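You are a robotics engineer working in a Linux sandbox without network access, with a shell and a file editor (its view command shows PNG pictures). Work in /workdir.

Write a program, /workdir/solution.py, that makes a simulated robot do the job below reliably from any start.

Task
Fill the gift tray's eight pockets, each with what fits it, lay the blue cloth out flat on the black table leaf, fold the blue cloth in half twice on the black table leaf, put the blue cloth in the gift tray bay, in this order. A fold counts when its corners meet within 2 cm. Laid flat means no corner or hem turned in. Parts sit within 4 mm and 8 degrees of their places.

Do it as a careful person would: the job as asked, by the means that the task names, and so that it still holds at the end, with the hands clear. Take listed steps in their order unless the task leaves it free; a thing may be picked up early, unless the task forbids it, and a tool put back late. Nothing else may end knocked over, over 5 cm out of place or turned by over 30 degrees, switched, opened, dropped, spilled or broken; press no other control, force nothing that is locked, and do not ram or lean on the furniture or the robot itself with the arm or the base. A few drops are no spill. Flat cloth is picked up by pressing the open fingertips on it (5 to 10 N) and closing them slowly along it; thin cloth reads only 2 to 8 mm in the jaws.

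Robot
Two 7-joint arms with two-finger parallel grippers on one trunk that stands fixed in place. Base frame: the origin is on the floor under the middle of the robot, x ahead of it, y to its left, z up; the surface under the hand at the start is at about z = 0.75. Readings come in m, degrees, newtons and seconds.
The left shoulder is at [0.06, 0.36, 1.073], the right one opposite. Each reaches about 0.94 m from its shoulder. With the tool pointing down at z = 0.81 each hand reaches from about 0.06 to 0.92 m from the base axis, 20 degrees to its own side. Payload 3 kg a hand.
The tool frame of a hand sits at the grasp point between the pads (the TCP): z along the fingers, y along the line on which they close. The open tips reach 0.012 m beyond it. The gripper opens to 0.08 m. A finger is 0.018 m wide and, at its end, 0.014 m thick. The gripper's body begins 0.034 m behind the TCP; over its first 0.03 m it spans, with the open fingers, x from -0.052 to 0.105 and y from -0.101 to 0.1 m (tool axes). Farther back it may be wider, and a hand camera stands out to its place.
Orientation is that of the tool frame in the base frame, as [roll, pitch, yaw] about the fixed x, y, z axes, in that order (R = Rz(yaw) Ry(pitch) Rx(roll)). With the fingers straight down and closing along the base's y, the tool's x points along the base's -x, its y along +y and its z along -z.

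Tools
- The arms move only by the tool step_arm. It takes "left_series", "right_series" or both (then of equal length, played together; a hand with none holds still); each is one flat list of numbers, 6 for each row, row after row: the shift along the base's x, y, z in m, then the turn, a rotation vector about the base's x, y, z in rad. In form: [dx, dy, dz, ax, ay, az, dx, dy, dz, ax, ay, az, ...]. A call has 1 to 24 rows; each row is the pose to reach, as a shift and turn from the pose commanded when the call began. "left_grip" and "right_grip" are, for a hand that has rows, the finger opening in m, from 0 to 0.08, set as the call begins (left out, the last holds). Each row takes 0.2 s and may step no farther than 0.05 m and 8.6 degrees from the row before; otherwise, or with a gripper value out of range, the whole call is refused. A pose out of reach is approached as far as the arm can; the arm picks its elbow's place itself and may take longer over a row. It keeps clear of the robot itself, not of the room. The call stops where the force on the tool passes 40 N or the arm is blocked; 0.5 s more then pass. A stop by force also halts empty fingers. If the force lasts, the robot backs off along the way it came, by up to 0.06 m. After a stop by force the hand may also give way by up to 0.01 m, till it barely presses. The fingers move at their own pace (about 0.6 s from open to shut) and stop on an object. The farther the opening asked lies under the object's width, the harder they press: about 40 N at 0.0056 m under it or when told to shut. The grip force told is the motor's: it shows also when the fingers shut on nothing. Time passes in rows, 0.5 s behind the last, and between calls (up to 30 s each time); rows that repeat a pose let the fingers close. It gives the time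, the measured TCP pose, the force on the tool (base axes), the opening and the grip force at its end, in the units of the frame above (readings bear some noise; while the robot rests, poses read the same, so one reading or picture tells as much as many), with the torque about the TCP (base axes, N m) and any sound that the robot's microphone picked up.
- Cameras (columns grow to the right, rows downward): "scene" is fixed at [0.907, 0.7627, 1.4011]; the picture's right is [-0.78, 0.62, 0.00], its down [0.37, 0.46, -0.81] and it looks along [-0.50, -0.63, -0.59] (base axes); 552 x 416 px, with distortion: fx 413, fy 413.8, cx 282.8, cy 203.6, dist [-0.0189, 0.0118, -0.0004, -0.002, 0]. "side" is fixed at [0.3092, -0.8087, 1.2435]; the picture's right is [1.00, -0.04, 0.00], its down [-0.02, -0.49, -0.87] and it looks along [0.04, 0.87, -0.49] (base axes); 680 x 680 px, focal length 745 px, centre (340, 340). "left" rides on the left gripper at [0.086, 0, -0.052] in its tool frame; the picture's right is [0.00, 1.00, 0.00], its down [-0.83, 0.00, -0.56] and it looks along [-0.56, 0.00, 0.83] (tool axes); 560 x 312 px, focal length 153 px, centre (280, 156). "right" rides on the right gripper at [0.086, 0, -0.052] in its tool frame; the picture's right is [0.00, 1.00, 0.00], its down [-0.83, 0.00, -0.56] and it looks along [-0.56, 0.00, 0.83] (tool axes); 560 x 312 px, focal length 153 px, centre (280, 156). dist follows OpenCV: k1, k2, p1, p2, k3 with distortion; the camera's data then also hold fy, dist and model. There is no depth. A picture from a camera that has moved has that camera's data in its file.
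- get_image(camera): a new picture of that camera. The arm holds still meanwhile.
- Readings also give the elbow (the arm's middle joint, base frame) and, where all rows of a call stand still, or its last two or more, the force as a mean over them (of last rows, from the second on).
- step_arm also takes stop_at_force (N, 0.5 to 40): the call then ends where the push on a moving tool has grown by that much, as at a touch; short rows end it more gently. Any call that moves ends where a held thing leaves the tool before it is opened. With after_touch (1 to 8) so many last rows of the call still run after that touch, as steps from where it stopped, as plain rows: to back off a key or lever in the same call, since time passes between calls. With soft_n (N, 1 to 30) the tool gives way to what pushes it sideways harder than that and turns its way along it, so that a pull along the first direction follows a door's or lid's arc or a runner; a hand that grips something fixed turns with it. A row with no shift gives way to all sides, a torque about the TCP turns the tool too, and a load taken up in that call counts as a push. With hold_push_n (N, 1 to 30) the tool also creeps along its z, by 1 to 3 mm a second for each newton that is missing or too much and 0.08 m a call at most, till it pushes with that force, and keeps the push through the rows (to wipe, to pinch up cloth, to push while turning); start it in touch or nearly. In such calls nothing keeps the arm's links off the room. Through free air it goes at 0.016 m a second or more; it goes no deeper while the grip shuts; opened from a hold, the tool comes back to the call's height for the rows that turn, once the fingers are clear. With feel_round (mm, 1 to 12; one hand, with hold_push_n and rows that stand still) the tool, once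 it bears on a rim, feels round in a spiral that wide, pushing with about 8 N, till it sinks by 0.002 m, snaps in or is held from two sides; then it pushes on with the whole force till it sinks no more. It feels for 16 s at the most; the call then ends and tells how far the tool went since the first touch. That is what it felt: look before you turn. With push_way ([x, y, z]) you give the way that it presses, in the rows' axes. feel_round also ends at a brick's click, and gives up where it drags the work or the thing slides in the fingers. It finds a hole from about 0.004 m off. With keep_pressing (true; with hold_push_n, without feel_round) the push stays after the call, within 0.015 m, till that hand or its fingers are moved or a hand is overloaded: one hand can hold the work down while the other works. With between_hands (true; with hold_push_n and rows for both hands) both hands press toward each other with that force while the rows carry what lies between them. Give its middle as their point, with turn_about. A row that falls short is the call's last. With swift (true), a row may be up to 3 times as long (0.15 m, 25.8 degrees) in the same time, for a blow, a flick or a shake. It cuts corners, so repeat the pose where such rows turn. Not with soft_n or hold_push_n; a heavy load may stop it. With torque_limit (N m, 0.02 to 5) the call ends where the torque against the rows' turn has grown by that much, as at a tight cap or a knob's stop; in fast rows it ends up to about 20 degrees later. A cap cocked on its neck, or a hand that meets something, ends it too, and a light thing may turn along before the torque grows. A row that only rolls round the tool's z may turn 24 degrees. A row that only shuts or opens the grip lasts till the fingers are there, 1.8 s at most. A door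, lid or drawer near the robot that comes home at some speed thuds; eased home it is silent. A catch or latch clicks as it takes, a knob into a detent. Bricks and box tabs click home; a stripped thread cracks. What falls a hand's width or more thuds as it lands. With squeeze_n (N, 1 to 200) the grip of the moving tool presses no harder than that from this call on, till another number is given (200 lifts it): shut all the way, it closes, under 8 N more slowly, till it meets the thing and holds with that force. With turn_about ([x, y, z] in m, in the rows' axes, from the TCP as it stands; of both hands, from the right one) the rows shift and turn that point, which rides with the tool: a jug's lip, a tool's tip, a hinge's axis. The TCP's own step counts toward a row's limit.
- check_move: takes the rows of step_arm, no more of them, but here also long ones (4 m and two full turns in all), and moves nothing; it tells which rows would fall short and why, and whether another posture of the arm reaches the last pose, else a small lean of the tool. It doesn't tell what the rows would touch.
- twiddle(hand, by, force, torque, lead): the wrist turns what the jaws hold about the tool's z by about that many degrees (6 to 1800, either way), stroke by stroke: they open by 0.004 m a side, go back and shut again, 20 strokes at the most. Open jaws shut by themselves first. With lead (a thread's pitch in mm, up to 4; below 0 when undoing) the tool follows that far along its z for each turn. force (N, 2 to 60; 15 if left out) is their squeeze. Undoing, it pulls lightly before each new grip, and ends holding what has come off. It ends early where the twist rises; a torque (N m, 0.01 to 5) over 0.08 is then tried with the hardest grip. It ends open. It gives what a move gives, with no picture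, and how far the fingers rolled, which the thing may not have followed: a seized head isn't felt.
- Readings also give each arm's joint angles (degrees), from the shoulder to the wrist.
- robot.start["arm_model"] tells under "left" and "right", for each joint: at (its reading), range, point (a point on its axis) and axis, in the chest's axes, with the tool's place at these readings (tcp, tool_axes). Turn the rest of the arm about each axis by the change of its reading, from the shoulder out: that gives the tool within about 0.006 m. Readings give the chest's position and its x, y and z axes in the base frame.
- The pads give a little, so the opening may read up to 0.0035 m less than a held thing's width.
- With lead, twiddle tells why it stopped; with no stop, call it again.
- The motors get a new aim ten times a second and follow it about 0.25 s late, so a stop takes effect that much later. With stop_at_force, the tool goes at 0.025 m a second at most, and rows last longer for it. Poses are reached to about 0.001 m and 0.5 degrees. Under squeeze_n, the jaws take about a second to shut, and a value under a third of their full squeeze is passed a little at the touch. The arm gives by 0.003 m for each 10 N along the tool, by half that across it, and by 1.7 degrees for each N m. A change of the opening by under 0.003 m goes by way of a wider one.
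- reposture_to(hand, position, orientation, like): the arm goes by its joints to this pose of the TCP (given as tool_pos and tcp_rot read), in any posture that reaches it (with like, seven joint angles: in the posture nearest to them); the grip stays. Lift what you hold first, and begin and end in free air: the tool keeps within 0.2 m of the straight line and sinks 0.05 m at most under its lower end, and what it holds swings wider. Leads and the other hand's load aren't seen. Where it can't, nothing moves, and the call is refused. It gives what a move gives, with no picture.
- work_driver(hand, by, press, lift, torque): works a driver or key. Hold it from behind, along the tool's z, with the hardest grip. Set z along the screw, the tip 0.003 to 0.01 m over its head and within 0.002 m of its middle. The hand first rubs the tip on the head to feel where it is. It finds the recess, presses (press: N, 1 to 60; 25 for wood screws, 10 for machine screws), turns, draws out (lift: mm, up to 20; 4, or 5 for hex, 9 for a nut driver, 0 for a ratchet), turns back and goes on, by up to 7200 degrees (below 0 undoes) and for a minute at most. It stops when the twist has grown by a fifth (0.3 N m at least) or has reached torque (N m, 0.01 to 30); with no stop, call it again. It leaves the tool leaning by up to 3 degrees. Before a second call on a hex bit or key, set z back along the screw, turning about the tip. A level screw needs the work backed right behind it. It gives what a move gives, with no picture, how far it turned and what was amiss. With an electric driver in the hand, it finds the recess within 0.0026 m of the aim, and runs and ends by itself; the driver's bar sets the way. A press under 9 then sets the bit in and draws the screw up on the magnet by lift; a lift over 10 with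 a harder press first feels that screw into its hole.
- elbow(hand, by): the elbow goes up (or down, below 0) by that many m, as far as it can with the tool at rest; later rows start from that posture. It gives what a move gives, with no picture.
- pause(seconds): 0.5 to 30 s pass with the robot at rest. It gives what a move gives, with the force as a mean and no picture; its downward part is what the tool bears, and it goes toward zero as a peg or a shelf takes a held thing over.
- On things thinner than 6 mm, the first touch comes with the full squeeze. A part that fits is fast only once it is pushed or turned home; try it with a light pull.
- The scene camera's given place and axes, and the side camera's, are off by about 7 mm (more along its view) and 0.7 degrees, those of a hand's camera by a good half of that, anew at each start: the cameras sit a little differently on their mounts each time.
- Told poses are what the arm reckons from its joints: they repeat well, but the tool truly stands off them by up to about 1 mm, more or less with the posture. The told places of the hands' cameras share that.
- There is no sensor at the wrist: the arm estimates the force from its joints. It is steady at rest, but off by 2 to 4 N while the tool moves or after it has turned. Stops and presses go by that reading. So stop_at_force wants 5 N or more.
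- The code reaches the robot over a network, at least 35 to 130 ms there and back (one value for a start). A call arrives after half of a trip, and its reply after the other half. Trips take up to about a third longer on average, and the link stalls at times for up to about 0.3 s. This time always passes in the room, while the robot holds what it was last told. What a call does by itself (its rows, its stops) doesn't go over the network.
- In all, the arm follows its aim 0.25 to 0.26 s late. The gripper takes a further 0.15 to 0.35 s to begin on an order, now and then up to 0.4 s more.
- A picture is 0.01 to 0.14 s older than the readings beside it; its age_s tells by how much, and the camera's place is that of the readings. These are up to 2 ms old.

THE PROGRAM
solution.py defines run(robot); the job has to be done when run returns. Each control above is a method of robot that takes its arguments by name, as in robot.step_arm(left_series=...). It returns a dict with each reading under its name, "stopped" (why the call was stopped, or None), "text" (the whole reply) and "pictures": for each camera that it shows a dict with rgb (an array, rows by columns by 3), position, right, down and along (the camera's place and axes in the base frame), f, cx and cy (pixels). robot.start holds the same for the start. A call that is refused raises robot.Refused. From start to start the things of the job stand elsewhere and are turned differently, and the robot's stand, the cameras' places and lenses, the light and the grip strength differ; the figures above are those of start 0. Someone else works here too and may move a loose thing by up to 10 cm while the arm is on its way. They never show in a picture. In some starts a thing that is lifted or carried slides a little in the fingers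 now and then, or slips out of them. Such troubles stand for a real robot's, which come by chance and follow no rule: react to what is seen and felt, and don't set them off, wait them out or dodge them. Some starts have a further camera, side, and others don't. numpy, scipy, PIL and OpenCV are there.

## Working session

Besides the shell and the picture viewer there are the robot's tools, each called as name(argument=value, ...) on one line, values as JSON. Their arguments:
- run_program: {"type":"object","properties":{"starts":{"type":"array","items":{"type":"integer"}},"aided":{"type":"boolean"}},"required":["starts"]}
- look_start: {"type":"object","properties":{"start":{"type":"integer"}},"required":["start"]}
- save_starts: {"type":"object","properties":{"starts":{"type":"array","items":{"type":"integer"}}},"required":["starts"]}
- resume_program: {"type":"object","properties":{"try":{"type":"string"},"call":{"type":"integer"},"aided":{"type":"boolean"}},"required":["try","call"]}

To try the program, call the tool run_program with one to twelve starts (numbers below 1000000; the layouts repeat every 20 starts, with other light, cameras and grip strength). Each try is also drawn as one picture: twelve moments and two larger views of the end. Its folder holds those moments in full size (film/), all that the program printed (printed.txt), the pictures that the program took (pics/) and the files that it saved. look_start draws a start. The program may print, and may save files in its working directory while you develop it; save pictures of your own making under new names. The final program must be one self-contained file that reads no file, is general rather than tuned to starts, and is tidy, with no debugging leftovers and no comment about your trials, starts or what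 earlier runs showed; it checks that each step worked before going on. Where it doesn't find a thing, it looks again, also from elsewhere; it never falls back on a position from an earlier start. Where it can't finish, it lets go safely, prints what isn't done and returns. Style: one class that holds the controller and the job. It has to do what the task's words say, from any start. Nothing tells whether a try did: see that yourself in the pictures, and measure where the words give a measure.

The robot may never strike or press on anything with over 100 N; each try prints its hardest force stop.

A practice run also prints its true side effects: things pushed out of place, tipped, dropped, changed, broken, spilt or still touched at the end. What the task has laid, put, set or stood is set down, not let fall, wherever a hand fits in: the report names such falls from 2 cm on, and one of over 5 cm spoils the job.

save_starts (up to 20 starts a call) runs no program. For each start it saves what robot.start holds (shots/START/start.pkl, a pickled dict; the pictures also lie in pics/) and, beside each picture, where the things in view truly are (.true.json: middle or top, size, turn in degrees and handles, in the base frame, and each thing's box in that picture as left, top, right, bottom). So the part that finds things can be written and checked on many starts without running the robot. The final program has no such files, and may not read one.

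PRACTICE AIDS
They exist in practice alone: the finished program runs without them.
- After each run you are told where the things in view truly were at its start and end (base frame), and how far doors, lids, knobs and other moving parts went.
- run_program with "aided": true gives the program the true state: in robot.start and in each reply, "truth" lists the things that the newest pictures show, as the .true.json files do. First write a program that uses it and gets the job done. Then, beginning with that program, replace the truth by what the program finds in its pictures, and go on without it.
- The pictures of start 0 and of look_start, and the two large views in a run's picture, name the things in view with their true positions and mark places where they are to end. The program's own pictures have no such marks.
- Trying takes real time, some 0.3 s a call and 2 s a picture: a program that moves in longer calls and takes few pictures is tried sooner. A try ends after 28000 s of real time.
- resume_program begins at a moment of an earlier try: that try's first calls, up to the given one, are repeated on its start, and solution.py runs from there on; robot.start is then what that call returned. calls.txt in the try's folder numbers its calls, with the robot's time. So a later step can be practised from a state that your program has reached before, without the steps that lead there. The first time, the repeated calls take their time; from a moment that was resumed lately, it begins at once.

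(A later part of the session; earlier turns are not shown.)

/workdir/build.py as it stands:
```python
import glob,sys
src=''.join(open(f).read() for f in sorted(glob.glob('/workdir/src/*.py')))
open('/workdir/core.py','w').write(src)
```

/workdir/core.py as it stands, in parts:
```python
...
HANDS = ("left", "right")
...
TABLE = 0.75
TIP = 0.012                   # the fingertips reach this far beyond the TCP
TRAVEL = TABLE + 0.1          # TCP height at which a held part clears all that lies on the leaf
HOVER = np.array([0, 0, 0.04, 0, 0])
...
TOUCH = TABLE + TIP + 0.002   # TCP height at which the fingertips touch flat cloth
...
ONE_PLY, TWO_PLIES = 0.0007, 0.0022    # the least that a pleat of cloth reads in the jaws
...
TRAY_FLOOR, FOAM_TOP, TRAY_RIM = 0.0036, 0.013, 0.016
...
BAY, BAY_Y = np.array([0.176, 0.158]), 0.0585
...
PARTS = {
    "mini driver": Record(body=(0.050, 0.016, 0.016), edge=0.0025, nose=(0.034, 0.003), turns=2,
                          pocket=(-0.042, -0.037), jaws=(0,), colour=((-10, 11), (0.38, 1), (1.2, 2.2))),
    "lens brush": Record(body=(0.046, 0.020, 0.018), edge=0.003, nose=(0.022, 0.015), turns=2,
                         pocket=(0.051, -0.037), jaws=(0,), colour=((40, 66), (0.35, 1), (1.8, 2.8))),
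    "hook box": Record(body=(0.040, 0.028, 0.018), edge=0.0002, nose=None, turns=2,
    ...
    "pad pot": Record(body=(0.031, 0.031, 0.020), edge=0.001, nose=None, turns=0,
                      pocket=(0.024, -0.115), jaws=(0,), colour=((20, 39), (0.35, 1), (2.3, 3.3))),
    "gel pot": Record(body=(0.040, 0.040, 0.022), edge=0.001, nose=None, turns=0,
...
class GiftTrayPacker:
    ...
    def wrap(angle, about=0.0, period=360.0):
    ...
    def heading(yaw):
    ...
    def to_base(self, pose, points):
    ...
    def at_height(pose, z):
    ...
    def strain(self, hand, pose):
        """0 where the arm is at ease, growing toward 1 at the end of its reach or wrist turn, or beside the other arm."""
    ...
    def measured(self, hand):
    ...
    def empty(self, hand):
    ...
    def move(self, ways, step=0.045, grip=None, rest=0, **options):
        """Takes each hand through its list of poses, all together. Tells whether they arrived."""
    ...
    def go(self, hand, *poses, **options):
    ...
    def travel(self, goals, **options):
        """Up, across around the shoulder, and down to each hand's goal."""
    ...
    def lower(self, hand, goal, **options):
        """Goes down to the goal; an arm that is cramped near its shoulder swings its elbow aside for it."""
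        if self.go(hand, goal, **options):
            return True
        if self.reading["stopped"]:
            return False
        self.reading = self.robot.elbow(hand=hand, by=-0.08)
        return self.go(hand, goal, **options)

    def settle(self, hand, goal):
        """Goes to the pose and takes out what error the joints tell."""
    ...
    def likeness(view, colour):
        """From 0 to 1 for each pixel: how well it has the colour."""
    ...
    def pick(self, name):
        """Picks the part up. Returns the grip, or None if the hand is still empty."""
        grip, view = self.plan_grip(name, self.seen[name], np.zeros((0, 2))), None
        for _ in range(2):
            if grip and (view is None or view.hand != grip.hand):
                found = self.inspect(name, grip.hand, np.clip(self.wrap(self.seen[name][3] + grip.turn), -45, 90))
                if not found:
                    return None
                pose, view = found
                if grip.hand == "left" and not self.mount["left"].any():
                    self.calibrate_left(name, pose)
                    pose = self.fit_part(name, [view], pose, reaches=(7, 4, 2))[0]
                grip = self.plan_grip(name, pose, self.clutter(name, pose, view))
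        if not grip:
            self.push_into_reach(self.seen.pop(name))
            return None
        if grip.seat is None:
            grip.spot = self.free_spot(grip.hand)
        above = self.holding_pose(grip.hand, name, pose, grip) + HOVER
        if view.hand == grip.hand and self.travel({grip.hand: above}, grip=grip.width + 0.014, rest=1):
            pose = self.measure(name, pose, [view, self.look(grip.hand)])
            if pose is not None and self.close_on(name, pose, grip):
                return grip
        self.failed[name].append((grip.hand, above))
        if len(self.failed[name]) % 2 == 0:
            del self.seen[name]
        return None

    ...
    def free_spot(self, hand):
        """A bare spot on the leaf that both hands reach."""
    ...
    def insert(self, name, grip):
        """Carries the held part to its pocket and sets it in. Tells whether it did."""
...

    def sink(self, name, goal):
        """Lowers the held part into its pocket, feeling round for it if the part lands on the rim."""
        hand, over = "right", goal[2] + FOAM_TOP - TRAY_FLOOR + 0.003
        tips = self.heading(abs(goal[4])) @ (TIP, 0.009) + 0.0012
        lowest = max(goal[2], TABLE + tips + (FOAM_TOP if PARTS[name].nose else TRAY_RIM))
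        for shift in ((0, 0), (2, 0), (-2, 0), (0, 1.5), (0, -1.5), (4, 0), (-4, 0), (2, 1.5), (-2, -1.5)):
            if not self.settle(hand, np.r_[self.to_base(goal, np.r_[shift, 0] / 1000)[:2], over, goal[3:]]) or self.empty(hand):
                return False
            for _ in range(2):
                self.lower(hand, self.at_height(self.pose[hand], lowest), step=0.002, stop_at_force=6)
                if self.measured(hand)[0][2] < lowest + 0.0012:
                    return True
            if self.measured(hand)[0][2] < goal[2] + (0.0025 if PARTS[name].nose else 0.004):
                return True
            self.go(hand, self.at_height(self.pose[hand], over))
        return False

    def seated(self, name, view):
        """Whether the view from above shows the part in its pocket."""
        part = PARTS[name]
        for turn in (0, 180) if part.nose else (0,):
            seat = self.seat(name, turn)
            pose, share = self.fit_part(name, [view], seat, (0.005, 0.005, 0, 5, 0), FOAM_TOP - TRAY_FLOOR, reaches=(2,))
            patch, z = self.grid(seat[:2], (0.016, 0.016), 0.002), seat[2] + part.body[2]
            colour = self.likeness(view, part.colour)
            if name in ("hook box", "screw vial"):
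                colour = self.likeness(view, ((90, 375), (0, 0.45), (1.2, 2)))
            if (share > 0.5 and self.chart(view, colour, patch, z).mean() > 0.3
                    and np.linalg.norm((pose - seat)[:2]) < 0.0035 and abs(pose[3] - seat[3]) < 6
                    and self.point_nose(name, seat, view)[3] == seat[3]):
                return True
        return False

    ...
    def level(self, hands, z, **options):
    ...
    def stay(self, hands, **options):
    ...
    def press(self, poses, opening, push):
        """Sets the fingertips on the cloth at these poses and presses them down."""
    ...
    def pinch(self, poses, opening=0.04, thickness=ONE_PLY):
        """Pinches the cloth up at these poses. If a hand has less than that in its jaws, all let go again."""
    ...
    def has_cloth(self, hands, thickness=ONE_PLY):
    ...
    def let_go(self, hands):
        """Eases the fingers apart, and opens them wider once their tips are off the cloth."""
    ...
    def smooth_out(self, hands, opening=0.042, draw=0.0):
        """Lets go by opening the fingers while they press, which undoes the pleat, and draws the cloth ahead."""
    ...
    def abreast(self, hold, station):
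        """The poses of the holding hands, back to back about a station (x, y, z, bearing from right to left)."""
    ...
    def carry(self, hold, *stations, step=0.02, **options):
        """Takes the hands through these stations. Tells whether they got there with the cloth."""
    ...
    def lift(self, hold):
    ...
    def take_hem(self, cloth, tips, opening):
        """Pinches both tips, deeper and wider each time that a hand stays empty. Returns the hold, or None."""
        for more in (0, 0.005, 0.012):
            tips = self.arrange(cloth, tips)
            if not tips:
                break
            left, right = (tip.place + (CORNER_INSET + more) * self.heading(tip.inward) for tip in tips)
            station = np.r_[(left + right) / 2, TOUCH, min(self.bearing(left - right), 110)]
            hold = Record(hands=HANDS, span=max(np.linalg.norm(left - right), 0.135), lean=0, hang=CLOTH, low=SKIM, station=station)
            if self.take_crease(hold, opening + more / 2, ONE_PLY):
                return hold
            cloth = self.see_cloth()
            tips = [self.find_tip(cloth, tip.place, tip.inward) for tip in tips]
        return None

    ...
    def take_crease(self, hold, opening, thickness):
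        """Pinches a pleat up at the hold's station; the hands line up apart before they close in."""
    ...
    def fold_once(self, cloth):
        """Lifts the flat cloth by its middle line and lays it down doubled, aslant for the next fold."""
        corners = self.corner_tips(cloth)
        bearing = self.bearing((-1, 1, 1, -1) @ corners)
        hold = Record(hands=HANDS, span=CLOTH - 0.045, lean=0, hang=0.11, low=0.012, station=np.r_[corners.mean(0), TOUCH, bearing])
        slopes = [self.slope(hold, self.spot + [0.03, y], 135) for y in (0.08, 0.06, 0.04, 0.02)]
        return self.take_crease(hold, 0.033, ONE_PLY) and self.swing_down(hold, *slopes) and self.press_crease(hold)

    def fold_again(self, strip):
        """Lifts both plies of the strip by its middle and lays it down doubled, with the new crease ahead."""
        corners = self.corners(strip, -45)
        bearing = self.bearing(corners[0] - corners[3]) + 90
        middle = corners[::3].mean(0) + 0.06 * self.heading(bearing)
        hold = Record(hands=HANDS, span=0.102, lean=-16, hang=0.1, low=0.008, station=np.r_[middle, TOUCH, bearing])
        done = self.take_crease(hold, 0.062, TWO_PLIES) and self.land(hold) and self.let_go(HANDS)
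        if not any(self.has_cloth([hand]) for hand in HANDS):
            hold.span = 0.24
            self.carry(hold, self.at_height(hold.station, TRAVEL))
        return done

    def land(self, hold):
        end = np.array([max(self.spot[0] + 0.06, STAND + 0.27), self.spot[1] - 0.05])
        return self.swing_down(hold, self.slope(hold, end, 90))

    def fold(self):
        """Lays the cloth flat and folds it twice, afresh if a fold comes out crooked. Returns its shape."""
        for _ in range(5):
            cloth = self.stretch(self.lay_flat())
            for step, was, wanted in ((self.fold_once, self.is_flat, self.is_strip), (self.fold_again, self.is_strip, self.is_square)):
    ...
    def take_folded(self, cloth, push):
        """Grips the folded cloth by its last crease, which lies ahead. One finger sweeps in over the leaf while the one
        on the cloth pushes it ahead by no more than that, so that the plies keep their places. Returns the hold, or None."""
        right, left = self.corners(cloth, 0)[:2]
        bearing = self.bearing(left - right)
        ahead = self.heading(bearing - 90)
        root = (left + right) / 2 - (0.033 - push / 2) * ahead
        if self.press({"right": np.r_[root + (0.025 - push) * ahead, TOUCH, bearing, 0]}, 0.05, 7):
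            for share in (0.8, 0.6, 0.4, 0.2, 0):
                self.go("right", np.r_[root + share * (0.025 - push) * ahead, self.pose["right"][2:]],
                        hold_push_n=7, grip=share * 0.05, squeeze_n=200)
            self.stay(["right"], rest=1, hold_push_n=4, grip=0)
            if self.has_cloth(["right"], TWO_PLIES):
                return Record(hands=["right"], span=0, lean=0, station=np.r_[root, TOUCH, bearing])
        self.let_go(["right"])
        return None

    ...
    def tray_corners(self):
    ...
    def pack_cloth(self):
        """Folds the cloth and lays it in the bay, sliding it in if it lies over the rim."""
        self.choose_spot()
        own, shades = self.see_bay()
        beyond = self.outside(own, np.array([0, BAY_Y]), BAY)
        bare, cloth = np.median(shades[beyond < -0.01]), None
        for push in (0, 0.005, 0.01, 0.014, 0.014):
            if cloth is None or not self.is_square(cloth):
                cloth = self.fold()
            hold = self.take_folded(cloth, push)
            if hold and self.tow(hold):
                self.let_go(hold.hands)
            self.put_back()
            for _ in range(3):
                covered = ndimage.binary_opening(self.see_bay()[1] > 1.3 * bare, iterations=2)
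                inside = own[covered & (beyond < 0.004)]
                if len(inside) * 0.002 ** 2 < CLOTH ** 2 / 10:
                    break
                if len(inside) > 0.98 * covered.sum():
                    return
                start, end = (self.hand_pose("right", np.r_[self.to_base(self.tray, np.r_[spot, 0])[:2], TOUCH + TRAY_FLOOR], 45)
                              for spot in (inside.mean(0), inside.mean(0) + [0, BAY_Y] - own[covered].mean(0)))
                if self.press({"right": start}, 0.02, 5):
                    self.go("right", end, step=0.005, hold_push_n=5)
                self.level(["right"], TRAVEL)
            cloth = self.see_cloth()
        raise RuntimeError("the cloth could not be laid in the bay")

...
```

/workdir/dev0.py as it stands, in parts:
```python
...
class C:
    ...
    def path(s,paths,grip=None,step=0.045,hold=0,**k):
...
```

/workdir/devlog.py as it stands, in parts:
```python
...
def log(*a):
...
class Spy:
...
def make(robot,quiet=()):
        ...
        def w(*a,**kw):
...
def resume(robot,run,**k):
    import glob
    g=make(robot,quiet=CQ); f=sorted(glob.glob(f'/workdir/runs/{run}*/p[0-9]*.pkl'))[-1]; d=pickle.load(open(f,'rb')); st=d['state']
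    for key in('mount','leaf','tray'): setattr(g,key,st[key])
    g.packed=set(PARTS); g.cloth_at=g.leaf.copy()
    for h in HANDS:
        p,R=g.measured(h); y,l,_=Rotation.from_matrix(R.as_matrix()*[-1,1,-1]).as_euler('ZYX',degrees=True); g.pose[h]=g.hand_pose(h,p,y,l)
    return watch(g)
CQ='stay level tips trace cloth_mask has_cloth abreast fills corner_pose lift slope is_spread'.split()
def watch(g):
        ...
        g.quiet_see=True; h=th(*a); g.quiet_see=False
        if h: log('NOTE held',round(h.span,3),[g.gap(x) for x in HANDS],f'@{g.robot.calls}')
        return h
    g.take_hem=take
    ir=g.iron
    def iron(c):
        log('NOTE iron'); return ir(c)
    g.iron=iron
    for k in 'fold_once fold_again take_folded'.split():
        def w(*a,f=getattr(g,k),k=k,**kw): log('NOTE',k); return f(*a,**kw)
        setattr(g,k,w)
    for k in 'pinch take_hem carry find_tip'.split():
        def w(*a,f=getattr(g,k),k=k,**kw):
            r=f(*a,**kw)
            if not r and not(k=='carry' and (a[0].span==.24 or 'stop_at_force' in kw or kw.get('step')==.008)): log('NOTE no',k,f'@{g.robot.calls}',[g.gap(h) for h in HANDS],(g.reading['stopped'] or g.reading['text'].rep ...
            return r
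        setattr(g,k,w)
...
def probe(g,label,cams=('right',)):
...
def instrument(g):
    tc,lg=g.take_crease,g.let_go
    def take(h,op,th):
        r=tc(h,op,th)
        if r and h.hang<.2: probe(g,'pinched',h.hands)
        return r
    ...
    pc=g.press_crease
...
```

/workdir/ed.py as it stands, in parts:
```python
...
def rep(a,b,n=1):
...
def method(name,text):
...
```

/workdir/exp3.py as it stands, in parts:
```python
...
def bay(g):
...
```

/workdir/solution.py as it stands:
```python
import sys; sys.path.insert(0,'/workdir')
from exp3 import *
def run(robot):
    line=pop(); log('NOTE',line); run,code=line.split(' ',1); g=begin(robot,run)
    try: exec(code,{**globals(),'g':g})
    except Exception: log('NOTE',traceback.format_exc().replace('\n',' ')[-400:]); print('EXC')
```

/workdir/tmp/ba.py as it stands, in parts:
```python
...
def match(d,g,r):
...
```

```bash
cd /workdir && python3 - <<'E'
from ed import *
rep("colour=((20, 39), (0.35, 1)","colour=((20, 42), (0.35, 1)")
rep("colour=((40, 66), (0.35, 1)","colour=((41, 66), (0.35, 1)")
rep('''            colour = self.likeness(view, part.colour)
            if name in''','''            colour = self.likeness(view, np.add(part.colour, ((-8, 8), (-0.04, 0), (0, 0))))
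            if name in''')
rep('''        if grip.seat is None:
            grip.spot = self.free_spot(grip.hand)
''','''        grip.spot = self.free_spot(grip.hand) if grip.seat is None or name in self.moved else None
''')
rep('''        if grip.seat is None:
            poses = [np.r_[grip.spot''','''        if grip.spot is not None:
            poses = [np.r_[grip.spot''')
method('sink','''
    def sink(self, name, goal):
        """Lowers the held part into its pocket, feeling round for it if the part lands on the rim.
        A part that has slid down in the fingers stops early, yet well below where it stops on the rim."""
        hand, over = "right", goal[2] + FOAM_TOP - TRAY_FLOOR + 0.003
        tips = self.heading(abs(goal[4])) @ (TIP, 0.009) + 0.0012
        lowest = max(goal[2], TABLE + tips + (FOAM_TOP if PARTS[name].nose else TRAY_RIM))
        home, stops = max(lowest + 0.0012, goal[2] + (0.0025 if PARTS[name].nose else 0.004)), {}
        for shift in ((0, 0), (2, 0), (-2, 0), (0, 1.5), (0, -1.5), (4, 0), (-4, 0), (2, 1.5), (-2, -1.5), None):
            if shift is None:
                shift, home = min(stops, key=stops.get), max(stops.values()) - 0.005
            if not self.settle(hand, np.r_[self.to_base(goal, np.r_[shift, 0] / 1000)[:2], over, goal[3:]]) or self.empty(hand):
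                return False
            for _ in range(2):
                self.lower(hand, self.at_height(self.pose[hand], lowest), step=0.002, stop_at_force=6)
                stops[shift] = self.measured(hand)[0][2]
                if stops[shift] < lowest + 0.0012:
                    break
            if stops[shift] < home:
                return True
            self.go(hand, self.at_height(self.pose[hand], over))
        return False
''')
method('tow','''
    def tow(self):
        """Draws the folded cloth along the leaf and over the rim into the bay. It never hangs, so no ply drops out."""
        way = self.wrap(self.tray[3], -90, 90)
        middle = self.to_base(self.tray, (0, BAY_Y, 0))[:2]
        rim = ((self.tray_corners() - middle) @ self.heading(way)).min()
        poses = [self.pose["right"] + HOVER / 5]
        for far, z in ((rim - 0.08, 0.015), (rim - 0.025, 0.055), (-0.04, 0.06), (0.043, TRAY_FLOOR + 0.005)):
            leaning = [np.r_[middle + far * self.heading(way), TOUCH + z, way + 90, lean] for lean in (0, 4, 8, 12)]
            poses.append(min(leaning, key=lambda pose: max(self.strain("right", pose), 0.3)))
        return all(self.lower("right", pose, step=0.012) and self.has_cloth(["right"]) for pose in poses)
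''')
rep('''                return Record(hands=["right"], span=0, lean=0, station=np.r_[root, TOUCH, bearing])
        self.let_go(["right"])
        return None''','''                return True
        return not self.let_go(["right"])''')
rep("so that the plies keep their places. Returns the hold, or None.","so that the plies keep their places.")
rep('''            hold = self.take_folded(cloth, push)
            if hold and self.tow(hold):
                self.let_go(hold.hands)''','''            if self.take_folded(cloth, push) and self.tow():
                self.let_go(["right"])''')
method('take_crease','''
    def line_up(self, hold, opening):
        """Returns the poses for a pinch at the hold's station. Hands that come close line up apart and close in above it."""
        above = self.at_height(hold.station, TRAVEL)
        if hold.span < 0.18:
            self.travel(self.abreast(Record(**{**vars(hold), "span": 0.24}), above), grip=opening)
            self.move({hand: [pose] for hand, pose in self.abreast(hold, above).items()}, step=0.015)
        return self.abreast(hold, hold.station)

    def pinch_hems(self, pose, opening):
        """Raises a ridge in both plies and takes it with the fingertips just off the leaf, so that each ply keeps its middle."""
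        if self.press({"right": pose}, opening, 7):
            self.stay(["right"], rest=1, hold_push_n=7, grip=opening - 0.018, squeeze_n=200)
            self.level(["right"], TOUCH + 0.004, step=0.003)
            for squeeze in (7.5, 30):
                self.stay(["right"], grip=0, squeeze_n=squeeze)
            if self.has_cloth(["right"], TWO_PLIES):
                return True
            self.smooth_out(["right"], opening - 0.01)
        return False
''')
rep("if self.take_crease(hold, opening + more / 2, ONE_PLY):","if self.pinch(self.line_up(hold, opening), opening + more / 2):")
rep("self.take_crease(hold, 0.033, ONE_PLY)","self.pinch(self.abreast(hold, hold.station), 0.033)")
method('fold_again','''
    def fold_again(self, strip):
        """Lifts both plies of the strip by its middle and lays it down doubled, with the new crease ahead.
        The closed edge is pinched first, which lifts the lower ply for the hand at the hems."""
        corners = self.corners(strip, -45)
        bearing = self.bearing(corners[0] - corners[3]) + 90
        middle = corners[::3].mean(0) + 0.06 * self.heading(bearing)
        hold = Record(hands=HANDS, span=0.102, lean=-16, hang=0.11, low=0.008, station=np.r_[middle, TOUCH, bearing])
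        poses, done = self.line_up(hold, 0.04), False
        if self.pinch({"left": poses["left"]}, 0.042, TWO_PLIES):
            if any(self.pinch_hems(poses["right"], opening) for opening in (0.042, 0.046)):
                done = self.land(hold) and self.let_go(HANDS)
            else:
                self.smooth_out(["left"])
        if not any(self.has_cloth([hand]) for hand in HANDS):
            self.level(HANDS, TRAVEL)
            hold.span = 0.24
            self.carry(hold, self.at_height(hold.station, TRAVEL))
        return done
''')
s=open('devlog.py').read()
a=s.index("    tc,lg=g.take_crease"); b=s.index("    tf,sb=")
s=s[:a]+'''    ph,lg,ld=g.pinch_hems,g.let_go,g.land
    def phs(p,o):
        v=getattr(g,'variant',0); log('NOTE variant',v,o)
        if v==0: return ph(p,o)
        return g.pinch({'right':p},o-.003,TWO_PLIES)
    def land(h):
        probe(g,'pinched'); x,y,z,b=h.station; g.carry(h,(x,y,TOUCH+.025,b),step=.015); probe(g,'up25'); g.lift(h); g.carry(h,(x,y,TOUCH+.15,b),rest=2); probe(g,'hang'); return ld(h)
    def let(hs): probe(g,'landed'); return lg(hs)
    g.pinch_hems,g.let_go,g.land=phs,let,land
'''+s[b:]
open('devlog.py','w').write(s)
E
python3 build.py; python3 lint.py | head; cat > sol_full.py <<'E'
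import sys; sys.path.insert(0,'/workdir')
from devlog import *
import os
def run(robot):
    t=time.time(); g=instrument(watch(make(robot,CQ))); core.ROUNDS=10
    g.variant=os.urandom(1)[0]%2
    lf=g.lay_flat; n=[0]
    def once():
        n[0]+=1; g.variant=1-g.variant
        if n[0]>3: raise RuntimeError('refold')
        return lf()
    g.lay_flat=once
    fo=g.fold
    def twice():
        c=fo()
        return fo() if n[0]<2 and time.time()-t<1000 else c
    g.fold=twice
    try: g.run()
    except Exception: log('NOTE',traceback.format_exc().replace('\n',' ')[-400:]); print('EXC')
    print(len(g.packed),round(time.time()-t),g.robot.calls)
E
cp sol_full.py solution.py
cat > fs.py <<'E'
import sys,glob,re
for d in sorted(glob.glob(f'runs/{sys.argv[1]}*')):
    out=[]; pre=''
    for l in open(d+'/log.txt'):
        if not l.startswith(('SEE','NOTE')): continue
        l=l.strip()
        if 'NOTE hem' in l: pre+='D'; continue
        if 'NOTE iron' in l: pre+='i'; continue
        if re.match('NOTE (fold_|take_folded|held|up25|landed)',l) and len(sys.argv)<3 or re.match('NOTE (fold_|take_folded|held)',l): continue
        l=re.sub(r'^(NOTE|SEE) ','',l); l=re.sub(r' [0-3-]:\d\.\d','',l); w=l.split()
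        if w[1]=='?' and 'MAX' not in l and ' t ' not in l and pre: pre+=w[4].lstrip('0'); continue
        if w[1]=='FLAT': pre+=' F'+w[-1]; continue
        if pre: out.append('\n  '+pre); pre=''
        if w[1]=='STRIP': l=f'{w[0]}{w[2]} '+' '.join(w[8:12])
        elif w[0] in('pinched','regrip','up25','landed'): l=f'{w[0][:3]}{w[1]} '+''.join(w[3:-4])+w[-4]
        elif w[0]=='hang': l='hang'+w[-2]
        elif w[0]=='variant': l='v'+w[1]
        elif w[0]=='bay': l=re.sub(r' +',' ',' '.join(w[:-1])).replace('.','')
        elif w[1] in('SQUARE','?'): l=f'{w[0]}{w[2]} {w[1][0]}{w[5]} {w[7]} '+re.sub(r' z \[.*\]','',' '.join(w[8:]))
        if w[0]=='bay' and not out: continue
        out.append(l[:130])
    print('==',d[5:],' | '.join(out[1:]),pre)
E
```

```text
missing set() unused set()
undefined set() unused globals set() lines 1443 widest 137
```

run_program(starts=[100,102,103,105,107,108,111,114,115,116,117,119], aided=true)

```text
start 100: the program ran to its end; ended at 1180 s after 583 calls; force stops 0; side effects: none; picture: runs/093_start100/film.png
truly, at the start (base frame, m): gift tray middle [0.382, -0.228, 0.758], turned -7.0 degrees; cleaner bottle middle [0.398, 0.32, 0.763], turned -135.0 degrees; mini driver middle [0.54, 0.131, 0.758], turned -135.0 degrees; lens brush middle [0.529, 0.256, 0.759], turned -170.0 degrees; gel pot middle [0.429, 0.208, 0.761], turned -27.0 degrees; pad pot middle [0.492, 0.573, 0.76], turned -49.0 degrees; screw vial middle [0.583, 0.357, 0.763], turned 23.0 degrees; hook box middle [0.516, 0.337, 0.759], turned -8.0 degrees; wax cube middle [0.374, 0.414, 0.761], turned -104.0 degrees; blue cloth middle [0.392, 0.049, 0.765], its own corners [[0.362, 0.155, 0.751], [0.368, 0.041, 0.75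], [0.42, -0.065, 0.751], [0.458, 0.119, 0.751]], 35% lying open; black table leaf top [0.418, 0.1, 0.75], turned -90.0 degrees; gift tray bay top [0.389, -0.17, 0.753], turned -7.0 degrees; lid ear middle [0.646, 0.516, 0.814], turned to 90.0 degrees (shut 0.0, open 90.0); lid ear middle [0.662, 0.357, 0.804], turned to 0.0 degrees (shut 0.0, open 90.0); left temple arm middle [0.65, -0.059, 0.779], turned to -0.0 degrees (shut 85.0, open 0.0); lid ear middle [0.661, 0.354, 0.802], turned to 0.0 degrees (shut 0.0, open 90.0)
truly, at the end (base frame, m): gift tray middle [0.38, -0.228, 0.758], turned -8.0 degrees; cleaner bottle middle [0.335, -0.298, 0.767], turned -7.0 degrees; mini driver middle [0.333, -0.259, 0.762], turned -8.0 degrees; lens brush middle [0.427, -0.272, 0.763], turned -7.0 degrees; gel pot middle [0.431, -0.315, 0.765], turned 41.0 degrees; pad pot middle [0.388, -0.345, 0.764], turned -79.0 degrees; screw vial middle [0.432, -0.356, 0.767], turned -7.0 degrees; hook box middle [0.301, -0.335, 0.763], turned -7.0 degrees; wax cube middle [0.347, -0.341, 0.765], turned 83.0 degrees; blue cloth middle [0.392, 0.103, 0.76], its own corners [[0.434, 0.098, 0.766], [0.356, 0.253, 0.767], [0.417, 0.098, 0.763], [0.404, -0.05, 0.751]], 55% lying open; black table leaf top [0.418, 0.1, 0.75], turned -90.0 degrees; gift tray bay top [0.388, -0.17, 0.753], turned -8.0 degrees; torn plastic bag middle [0.565, 0.634, 0.752], its own corners [[0.521, 0.533, 0.752], [0.613, 0.533, 0.751], [0.613, 0.743, 0.753], [0.521, 0.743, 0.753]], 100% lying open; lid ear middle [0.646, 0.516, 0.814], turned to 90.0 degrees (shut 0.0, open 90.0); corner tab middle [0.643, 0.517, 0.769], turned to 90.0 degrees (shut 0.0, open 90.0); box near end wall middle [0.641, 0.504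, 0.766], turned to 90.0 degrees (shut 0.0, open 90.0)
truly, parts that move: lid ear turns from 0 (shut) to 90 (open) degrees: 90 at the start, 90 to 90 on the way, 90 at the end; lid ear turns from 0 (shut) to 90 (open) degrees: 0 at the start, 0 to 0 on the way, 0 at the end; left temple arm turns from 85 (shut) to 0 (open) degrees: -0 at the start, -0 to -0 on the way, -0 at the end; lid ear turns from 0 (shut) to 90 (open) degrees: 0 at the start, 0 to 0 on the way, 0 at the end; box near end wall turns from 0 (shut) to 90 (open) degrees: 3 at the start, 3 to 3 on the way, 3 at the end; corner tab turns from 0 (shut) to 90 (open) degrees: 0 at the start, 0 to 5 on the way, 5 at the end; box near end wall turns from 0 (shut) to 90 (open) degrees: 0 at the start, 0 to 0 on the way, 0 at the end; corner tab turns from 0 (shut) to 90 (open) degrees: 0 at the start, 0 to 90 on the way, 90 at the end
Done: filling the pockets
Not done: laying the cloth flat, folding it and putting it in the bay; the last look at the pockets (the cloth does not lie flat)
8 1851 583

start 102: the program ran to its end; ended at 999 s after 523 calls; force stops 0; side effects: none; picture: runs/093_start102/film.png
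truly, at the start (base frame, m): gift tray middle [0.501, -0.394, 0.758], turned -176.0 degrees; cleaner bottle middle [0.571, 0.392, 0.763], turned 175.0 degrees; mini driver middle [0.433, 0.393, 0.758], turned 110.0 degrees; lens brush middle [0.416, 0.202, 0.759], turned 98.0 degrees; gel pot middle [0.563, 0.184, 0.761], turned 15.0 degrees; pad pot middle [0.623, 0.299, 0.76], turned -106.0 degrees; screw vial middle [0.623, 0.068, 0.763], turned 162.0 degrees; hook box middle [0.526, 0.094, 0.759], turned 95.0 degrees; wax cube middle [0.553, 0.3, 0.761], turned 92.0 degrees; blue cloth middle [0.475, -0.06, 0.765], its own corners [[0.442, 0.041, 0.751], [0.433, -0.061, 0.752], [0.502, -0.201, 0.751], [0.554, -0.002, 0.751]], 36% lying open; black table leaf top [0.518, 0.0, 0.75], turned -90.0 degrees; gift tray bay top [0.504, -0.453, 0.753], turned -176.0 degrees; corner tab middle [0.741, 0.119, 0.807], turned to 5.0 degrees (shut 0.0, open 90.0); box near end wall middle [0.746, 0.166, 0.806], turned to 3.0 degrees (shut 0.0, open 90.0); corner tab middle [0.741, 0.116, 0.804], turned to 0.0 degrees (shut 0.0, open 90.0); box near end wall middle [0.745, 0.164, 0.803], turned to 0.0 degrees (shut 0.0, open 90.0)
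truly, at the end (base frame, m): gift tray middle [0.501, -0.396, 0.758], turned -177.0 degrees; cleaner bottle middle [0.532, -0.319, 0.767], turned -177.0 degrees; mini driver middle [0.54, -0.357, 0.762], turned -177.0 degrees; lens brush middle [0.448, -0.362, 0.763], turned -177.0 degrees; gel pot middle [0.435, -0.321, 0.765], turned -86.0 degrees; pad pot middle [0.472, -0.283, 0.764], turned -114.0 degrees; screw vial middle [0.427, -0.28, 0.767], turned -29.0 degrees; hook box middle [0.558, -0.277, 0.763], turned -177.0 degrees; wax cube middle [0.512, -0.28, 0.765], turned 93.0 degrees; blue cloth middle [0.507, -0.454, 0.758], its own corners [[0.45, -0.387, 0.757], [0.449, -0.403, 0.763], [0.448, -0.406, 0.758], [0.46, -0.386, 0.755]], 27% lying open; black table leaf top [0.518, 0.0, 0.75], turned -90.0 degrees; gift tray bay top [0.504, -0.455, 0.753], turned -177.0 degrees; torn plastic bag middle [0.666, 0.534, 0.752], its own corners [[0.621, 0.433, 0.752], [0.713, 0.433, 0.751], [0.713, 0.643, 0.753], [0.621, 0.643, 0.753]], 100% lying open
truly, parts that move: corner tab turns from 0 (shut) to 90 (open) degrees: 5 at the start, 0 to 5 on the way, 5 at the end; box near end wall turns from 0 (shut) to 90 (open) degrees: 3 at the start, 3 to 3 on the way, 3 at the end; corner tab turns from 0 (shut) to 90 (open) degrees: 0 at the start, 0 to 0 on the way, 0 at the end; box near end wall turns from 0 (shut) to 90 (open) degrees: 0 at the start, 0 to 0 on the way, 0 at the end; lid ear turns from 0 (shut) to 90 (open) degrees: 0 at the start, 0 to 0 on the way, 0 at the end; lid ear turns from 0 (shut) to 90 (open) degrees: 90 at the start, 90 to 90 on the way, 90 at the end; lid ear turns from 0 (shut) to 90 (open) degrees: 0 at the start, 0 to 0 on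 the way, 0 at the end; corner tab turns from 0 (shut) to 90 (open) degrees: 0 at the start, 0 to 90 on the way, 90 at the end
Done: filling the pockets
Done: laying the cloth flat, folding it and putting it in the bay
Done: the last look at the pockets
8 1419 523

start 103: the program ran to its end; ended at 1448 s after 747 calls; force stops 1, the hardest at 40 N; side effects: none; picture: runs/093_start103/film.png
truly, at the start (base frame, m): gift tray middle [0.48, -0.348, 0.758], turned 6.0 degrees; cleaner bottle middle [0.388, 0.038, 0.763], turned 84.0 degrees; mini driver middle [0.472, 0.251, 0.758], turned -21.0 degrees; lens brush middle [0.527, 0.126, 0.759], turned -108.0 degrees; gel pot middle [0.653, 0.066, 0.761], turned 140.0 degrees; pad pot middle [0.672, 0.167, 0.76], turned -132.0 degrees; screw vial middle [0.548, 0.396, 0.763], turned 73.0 degrees; hook box middle [0.485, 0.342, 0.759], turned -152.0 degrees; wax cube middle [0.6, 0.17, 0.761], turned -30.0 degrees; blue cloth middle [0.566, -0.02, 0.765], its own corners [[0.513, 0.067, 0.758], [0.512, -0.047, 0.752], [0.579, -0.131, 0.751], [0.638, 0.053, 0.767]], 36% lying open; black table leaf top [0.518, 0.0, 0.75], turned -90.0 degrees; gift tray bay top [0.473, -0.289, 0.753], turned 6.0 degrees; box near end wall middle [0.746, 0.166, 0.806], turned to 3.0 degrees (shut 0.0, open 90.0); corner tab middle [0.754, 0.212, 0.805], turned to 0.0 degrees (shut 0.0, open 90.0); corner tab middle [0.753, 0.21, 0.803], turned to 0.0 degrees (shut 0.0, open 90.0); box near end wall middle [0.745, 0.164, 0.803], turned to 0.0 degrees (shut 0.0, open 90.0)
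truly, at the end (base frame, m): gift tray middle [0.481, -0.415, 0.758], turned 6.0 degrees; cleaner bottle middle [0.452, -0.492, 0.767], turned 6.0 degrees; mini driver middle [0.443, -0.455, 0.762], turned 6.0 degrees; lens brush middle [0.535, -0.446, 0.763], turned 6.0 degrees; gel pot middle [0.55, -0.486, 0.765], turned -139.0 degrees; pad pot middle [0.516, -0.526, 0.764], turned -135.0 degrees; screw vial middle [0.56, -0.527, 0.767], turned 70.0 degrees; hook box middle [0.429, -0.536, 0.763], turned -174.0 degrees; wax cube middle [0.474, -0.532, 0.765], turned -83.0 degrees; blue cloth middle [0.477, -0.355, 0.76], its own corners [[0.406, -0.306, 0.761], [0.419, -0.298, 0.755], [0.401, -0.329, 0.757], [0.421, -0.312, 0.754]], 26% lying open; black table leaf top [0.518, 0.0, 0.75], turned -90.0 degrees; gift tray bay top [0.475, -0.356, 0.753], turned 6.0 degrees; torn plastic bag middle [0.665, 0.534, 0.752], its own corners [[0.621, 0.433, 0.752], [0.713, 0.433, 0.751], [0.713, 0.643, 0.753], [0.621, 0.643, 0.753]], 100% lying open
truly, parts that move: box near end wall turns from 0 (shut) to 90 (open) degrees: 3 at the start, 3 to 3 on the way, 3 at the end; corner tab turns from 0 (shut) to 90 (open) degrees: 0 at the start, 0 to 5 on the way, 5 at the end; corner tab turns from 0 (shut) to 90 (open) degrees: 0 at the start, 0 to 0 on the way, 0 at the end; box near end wall turns from 0 (shut) to 90 (open) degrees: 0 at the start, 0 to 0 on the way, 0 at the end; lid ear turns from 0 (shut) to 90 (open) degrees: 90 at the start, 90 to 90 on the way, 90 at the end; lid ear turns from 0 (shut) to 90 (open) degrees: 0 at the start, 0 to 0 on the way, 0 at the end; lid ear turns from 0 (shut) to 90 (open) degrees: 0 at the start, 0 to 0 on the way, 0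 at the end; corner tab turns from 0 (shut) to 90 (open) degrees: 0 at the start, 0 to 90 on the way, 90 at the end
Done: filling the pockets
Done: laying the cloth flat, folding it and putting it in the bay
Done: the last look at the pockets
8 2213 747

start 105: the program ran to its end; ended at 2167 s after 1056 calls; force stops 0; side effects: none; picture: runs/093_start105/film.png
truly, at the start (base frame, m): gift tray middle [0.426, -0.285, 0.758], turned 166.0 degrees; cleaner bottle middle [0.419, 0.17, 0.763], turned -120.0 degrees; mini driver middle [0.55, 0.384, 0.758], turned 95.0 degrees; lens brush middle [0.613, 0.249, 0.759], turned 14.0 degrees; gel pot middle [0.432, 0.323, 0.761], turned 164.0 degrees; pad pot middle [0.348, 0.289, 0.76], turned 175.0 degrees; screw vial middle [0.607, 0.09, 0.763], turned -82.0 degrees; hook box middle [0.513, 0.243, 0.759], turned 151.0 degrees; wax cube middle [0.566, 0.029, 0.761], turned 156.0 degrees; blue cloth middle [0.46, 0.022, 0.764], its own corners [[0.436, 0.116, 0.751], [0.443, 0.012, 0.75], [0.505, -0.105, 0.751], [0.529, 0.103, 0.751]], 39% lying open; black table leaf top [0.468, 0.05, 0.75], turned -90.0 degrees; gift tray bay top [0.411, -0.342, 0.753], turned 166.0 degrees; box near end wall middle [0.696, 0.216, 0.806], turned to 3.0 degrees (shut 0.0, open 90.0); box near end wall middle [0.695, 0.214, 0.803], turned to 0.0 degrees (shut 0.0, open 90.0); corner tab middle [0.691, 0.169, 0.807], turned to 5.0 degrees (shut 0.0, open 90.0); corner tab middle [0.691, 0.166, 0.804], turned to 0.0 degrees (shut 0.0, open 90.0)
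truly, at the end (base frame, m): gift tray middle [0.426, -0.285, 0.758], turned 166.0 degrees; cleaner bottle middle [0.479, -0.221, 0.767], turned 166.0 degrees; mini driver middle [0.475, -0.259, 0.762], turned 166.0 degrees; lens brush middle [0.385, -0.236, 0.763], turned 166.0 degrees; gel pot middle [0.384, -0.193, 0.765], turned 30.0 degrees; pad pot middle [0.43, -0.167, 0.764], turned -40.0 degrees; screw vial middle [0.389, -0.15, 0.767], turned 84.0 degrees; hook box middle [0.511, -0.174, 0.772], turned -42.0 degrees; wax cube middle [0.471, -0.176, 0.765], turned -14.0 degrees; blue cloth middle [0.4, -0.337, 0.759], its own corners [[0.352, -0.268, 0.756], [0.338, -0.288, 0.765], [0.337, -0.288, 0.768], [0.348, -0.274, 0.756]], 27% lying open; black table leaf top [0.468, 0.05, 0.75], turned -90.0 degrees; gift tray bay top [0.411, -0.342, 0.753], turned 166.0 degrees; torn plastic bag middle [0.616, 0.584, 0.752], its own corners [[0.571, 0.483, 0.752], [0.663, 0.483, 0.751], [0.663, 0.693, 0.753], [0.571, 0.693, 0.753]], 100% lying open; lid ear middle [0.696, 0.466, 0.814], turned to 90.0 degrees (shut 0.0, open 90.0); corner tab middle [0.693, 0.467, 0.769], turned to 90.0 degrees (shut 0.0, open 90.0); box near end wall middle [0.691, 0.453, 0.766], turned to 90.0 degrees (shut 0.0, open 90.0)
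truly, parts that move: box near end wall turns from 0 (shut) to 90 (open) degrees: 3 at the start, 3 to 3 on the way, 3 at the end; box near end wall turns from 0 (shut) to 90 (open) degrees: 0 at the start, 0 to 0 on the way, 0 at the end; corner tab turns from 0 (shut) to 90 (open) degrees: 5 at the start, 0 to 5 on the way, 5 at the end; corner tab turns from 0 (shut) to 90 (open) degrees: 0 at the start, 0 to 0 on the way, 0 at the end; corner tab turns from 0 (shut) to 90 (open) degrees: 0 at the start, 0 to 90 on the way, 90 at the end; lid ear turns from 0 (shut) to 90 (open) degrees: 0 at the start, 0 to 90 on the way, 90 at the end; left temple arm turns from 85 (shut) to 0 (open) degrees: -0 at the start, -0 to -0 on the way, -0 at the end; right temple arm turns from 88 (shut) to 0 (open) degrees: 0 at the start, 0 to 0 on the way, 0 at the end
Done: filling the pockets
Done: laying the cloth flat, folding it and putting it in the bay
Done: the last look at the pockets
8 3259 1056

start 107: the program ran to its end; ended at 1824 s after 875 calls; force stops 2, the hardest at 40 N; side effects: none; picture: runs/093_start107/film.png
truly, at the start (base frame, m): gift tray middle [0.396, -0.46, 0.758], turned 0.0 degrees; cleaner bottle middle [0.279, 0.31, 0.763], turned -82.0 degrees; mini driver middle [0.49, 0.146, 0.758], turned -140.0 degrees; lens brush middle [0.364, 0.406, 0.759], turned 168.0 degrees; gel pot middle [0.357, 0.099, 0.761], turned 161.0 degrees; pad pot middle [0.53, 0.032, 0.76], turned 158.0 degrees; screw vial middle [0.484, 0.35, 0.763], turned -56.0 degrees; hook box middle [0.388, 0.319, 0.759], turned 113.0 degrees; wax cube middle [0.525, -0.125, 0.761], turned 102.0 degrees; blue cloth middle [0.386, -0.037, 0.766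], its own corners [[0.347, 0.052, 0.751], [0.342, -0.053, 0.752], [0.362, -0.149, 0.751], [0.442, 0.002, 0.751]], 33% lying open; black table leaf top [0.418, -0.05, 0.75], turned -90.0 degrees; gift tray bay top [0.396, -0.401, 0.753], turned 0.0 degrees; box near end wall middle [0.646, 0.116, 0.806], turned to 3.0 degrees (shut 0.0, open 90.0); box near end wall middle [0.645, 0.114, 0.803], turned to 0.0 degrees (shut 0.0, open 90.0); corner tab middle [0.654, 0.162, 0.805], turned to 0.0 degrees (shut 0.0, open 90.0); corner tab middle [0.641, 0.069, 0.807], turned to 5.0 degrees (shut 0.0, open 90.0)
truly, at the end (base frame, m): gift tray middle [0.395, -0.459, 0.758], turned -1.0 degrees; cleaner bottle middle [0.359, -0.533, 0.767], turned 0.0 degrees; mini driver middle [0.352, -0.496, 0.762], turned -1.0 degrees; lens brush middle [0.446, -0.496, 0.763], turned -1.0 degrees; gel pot middle [0.455, -0.538, 0.765], turned -140.0 degrees; pad pot middle [0.418, -0.574, 0.764], turned 142.0 degrees; screw vial middle [0.462, -0.58, 0.767], turned -72.0 degrees; hook box middle [0.33, -0.575, 0.763], turned -1.0 degrees; wax cube middle [0.376, -0.575, 0.765], turned -90.0 degrees; blue cloth middle [0.403, -0.001, 0.752], its own corners [[0.276, -0.118, 0.751], [0.288, 0.121, 0.751], [0.526, 0.114, 0.761], [0.506, -0.112, 0.759]], 96% lying open; black table leaf top [0.418, -0.05, 0.75], turned -90.0 degrees; gift tray bay top [0.396, -0.4, 0.753], turned -1.0 degrees; torn plastic bag middle [0.566, 0.484, 0.752], its own corners [[0.521, 0.383, 0.752], [0.613, 0.383, 0.751], [0.613, 0.593, 0.753], [0.521, 0.593, 0.753]], 100% lying open; lid ear middle [0.646, 0.366, 0.814], turned to 90.0 degrees (shut 0.0, open 90.0); black mailer bag middle [0.706, -0.653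, 0.767], its own corners [[0.56, -0.562, 0.767], [0.542, -0.706, 0.767], [0.86, -0.744, 0.767], [0.877, -0.601, 0.768]], 100% lying open; black mailer bag middle [0.71, -0.653, 0.77], its own corners [[0.568, -0.556, 0.77], [0.544, -0.698, 0.771], [0.859, -0.752, 0.77], [0.884, -0.61, 0.771]], 100% lying open
truly, parts that move: box near end wall turns from 0 (shut) to 90 (open) degrees: 3 at the start, 3 to 3 on the way, 3 at the end; box near end wall turns from 0 (shut) to 90 (open) degrees: 0 at the start, 0 to 0 on the way, 0 at the end; corner tab turns from 0 (shut) to 90 (open) degrees: 0 at the start, 0 to 5 on the way, 5 at the end; lid ear turns from 0 (shut) to 90 (open) degrees: 90 at the start, 90 to 90 on the way, 90 at the end; tuck flap turns from 0 (shut) to 105 (open) degrees: 90 at the start, 90 to 90 on the way, 90 at the end; lid ear turns from 0 (shut) to 90 (open) degrees: 0 at the start, 0 to 0 on the way, 0 at the end; lid ear turns from 0 (shut) to 90 (open) degrees: 0 at the start, 0 to 0 on the way, 0 at the end; posting box lid turns from 90 (shut) to 0 (open) degrees: 0 at the start, 0 to 0 on the way, 0 at the end
Done: filling the pockets
Not done: laying the cloth flat, folding it and putting it in the bay; the last look at the pockets (the cloth does not lie flat)
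8 2813 875

start 108: the program ran to its end; ended at 908 s after 508 calls; force stops 0; side effects: none; picture: runs/093_start108/film.png
truly, at the start (base frame, m): gift tray middle [0.495, -0.509, 0.758], turned -173.0 degrees; cleaner bottle middle [0.447, 0.441, 0.763], turned 103.0 degrees; mini driver middle [0.594, 0.075, 0.758], turned -168.0 degrees; lens brush middle [0.667, 0.197, 0.759], turned -154.0 degrees; gel pot middle [0.559, 0.206, 0.761], turned -43.0 degrees; pad pot middle [0.474, 0.174, 0.76], turned 143.0 degrees; screw vial middle [0.588, 0.267, 0.763], turned -54.0 degrees; hook box middle [0.482, 0.097, 0.759], turned -51.0 degrees; wax cube middle [0.616, 0.015, 0.761], turned 106.0 degrees; blue cloth middle [0.494, -0.054, 0.766], its own corners [[0.422, 0.04, 0.77], [0.461, -0.063, 0.752], [0.477, -0.172, 0.751], [0.587, 0.004, 0.751]], 37% lying open; black table leaf top [0.518, -0.05, 0.75], turned -90.0 degrees; gift tray bay top [0.503, -0.568, 0.753], turned -173.0 degrees; corner tab middle [0.754, 0.162, 0.805], turned to 0.0 degrees (shut 0.0, open 90.0); box near end wall middle [0.746, 0.116, 0.806], turned to 3.0 degrees (shut 0.0, open 90.0); box near end wall middle [0.745, 0.114, 0.803], turned to 0.0 degrees (shut 0.0, open 90.0); lid ear middle [0.762, 0.207, 0.804], turned to 0.0 degrees (shut 0.0, open 90.0)
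truly, at the end (base frame, m): gift tray middle [0.496, -0.51, 0.758], turned -173.0 degrees; cleaner bottle middle [0.522, -0.432, 0.767], turned -173.0 degrees; mini driver middle [0.533, -0.469, 0.762], turned -173.0 degrees; lens brush middle [0.44, -0.481, 0.763], turned -173.0 degrees; gel pot middle [0.426, -0.44, 0.765], turned -141.0 degrees; pad pot middle [0.457, -0.4, 0.764], turned 136.0 degrees; screw vial middle [0.413, -0.4, 0.767], turned 125.0 degrees; hook box middle [0.544, -0.388, 0.763], turned -173.0 degrees; wax cube middle [0.499, -0.393, 0.765], turned 97.0 degrees; blue cloth middle [0.499, -0.566, 0.758], its own corners [[0.434, -0.514, 0.759], [0.434, -0.527, 0.763], [0.432, -0.518, 0.759], [0.435, -0.513, 0.758]], 26% lying open; black table leaf top [0.518, -0.05, 0.75], turned -90.0 degrees; gift tray bay top [0.503, -0.569, 0.753], turned -173.0 degrees; torn plastic bag middle [0.665, 0.484, 0.752], its own corners [[0.621, 0.383, 0.752], [0.713, 0.383, 0.751], [0.713, 0.593, 0.753], [0.621, 0.593, 0.753]], 100% lying open
truly, parts that move: corner tab turns from 0 (shut) to 90 (open) degrees: 0 at the start, 0 to 90 on the way, 90 at the end; box near end wall turns from 0 (shut) to 90 (open) degrees: 3 at the start, 3 to 3 on the way, 3 at the end; box near end wall turns from 0 (shut) to 90 (open) degrees: 0 at the start, 0 to 0 on the way, 0 at the end; lid ear turns from 0 (shut) to 90 (open) degrees: 0 at the start, 0 to 90 on the way, 90 at the end; lid ear turns from 0 (shut) to 90 (open) degrees: 90 at the start, 90 to 90 on the way, 90 at the end; lid ear turns from 0 (shut) to 90 (open) degrees: 0 at the start, 0 to 0 on the way, 0 at the end; tuck flap turns from 0 (shut) to 105 (open) degrees: 90 at the start, 90 to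 90 on the way, 90 at the end; left temple arm turns from 85 (shut) to 0 (open) degrees: -0 at the start, -0 to -0 on the way, -0 at the end
Done: filling the pockets
Done: laying the cloth flat, folding it and putting it in the bay
Done: the last look at the pockets
8 1326 508

start 111: the program ran to its end; ended at 1168 s after 646 calls; force stops 0; side effects: none; picture: runs/093_start111/film.png
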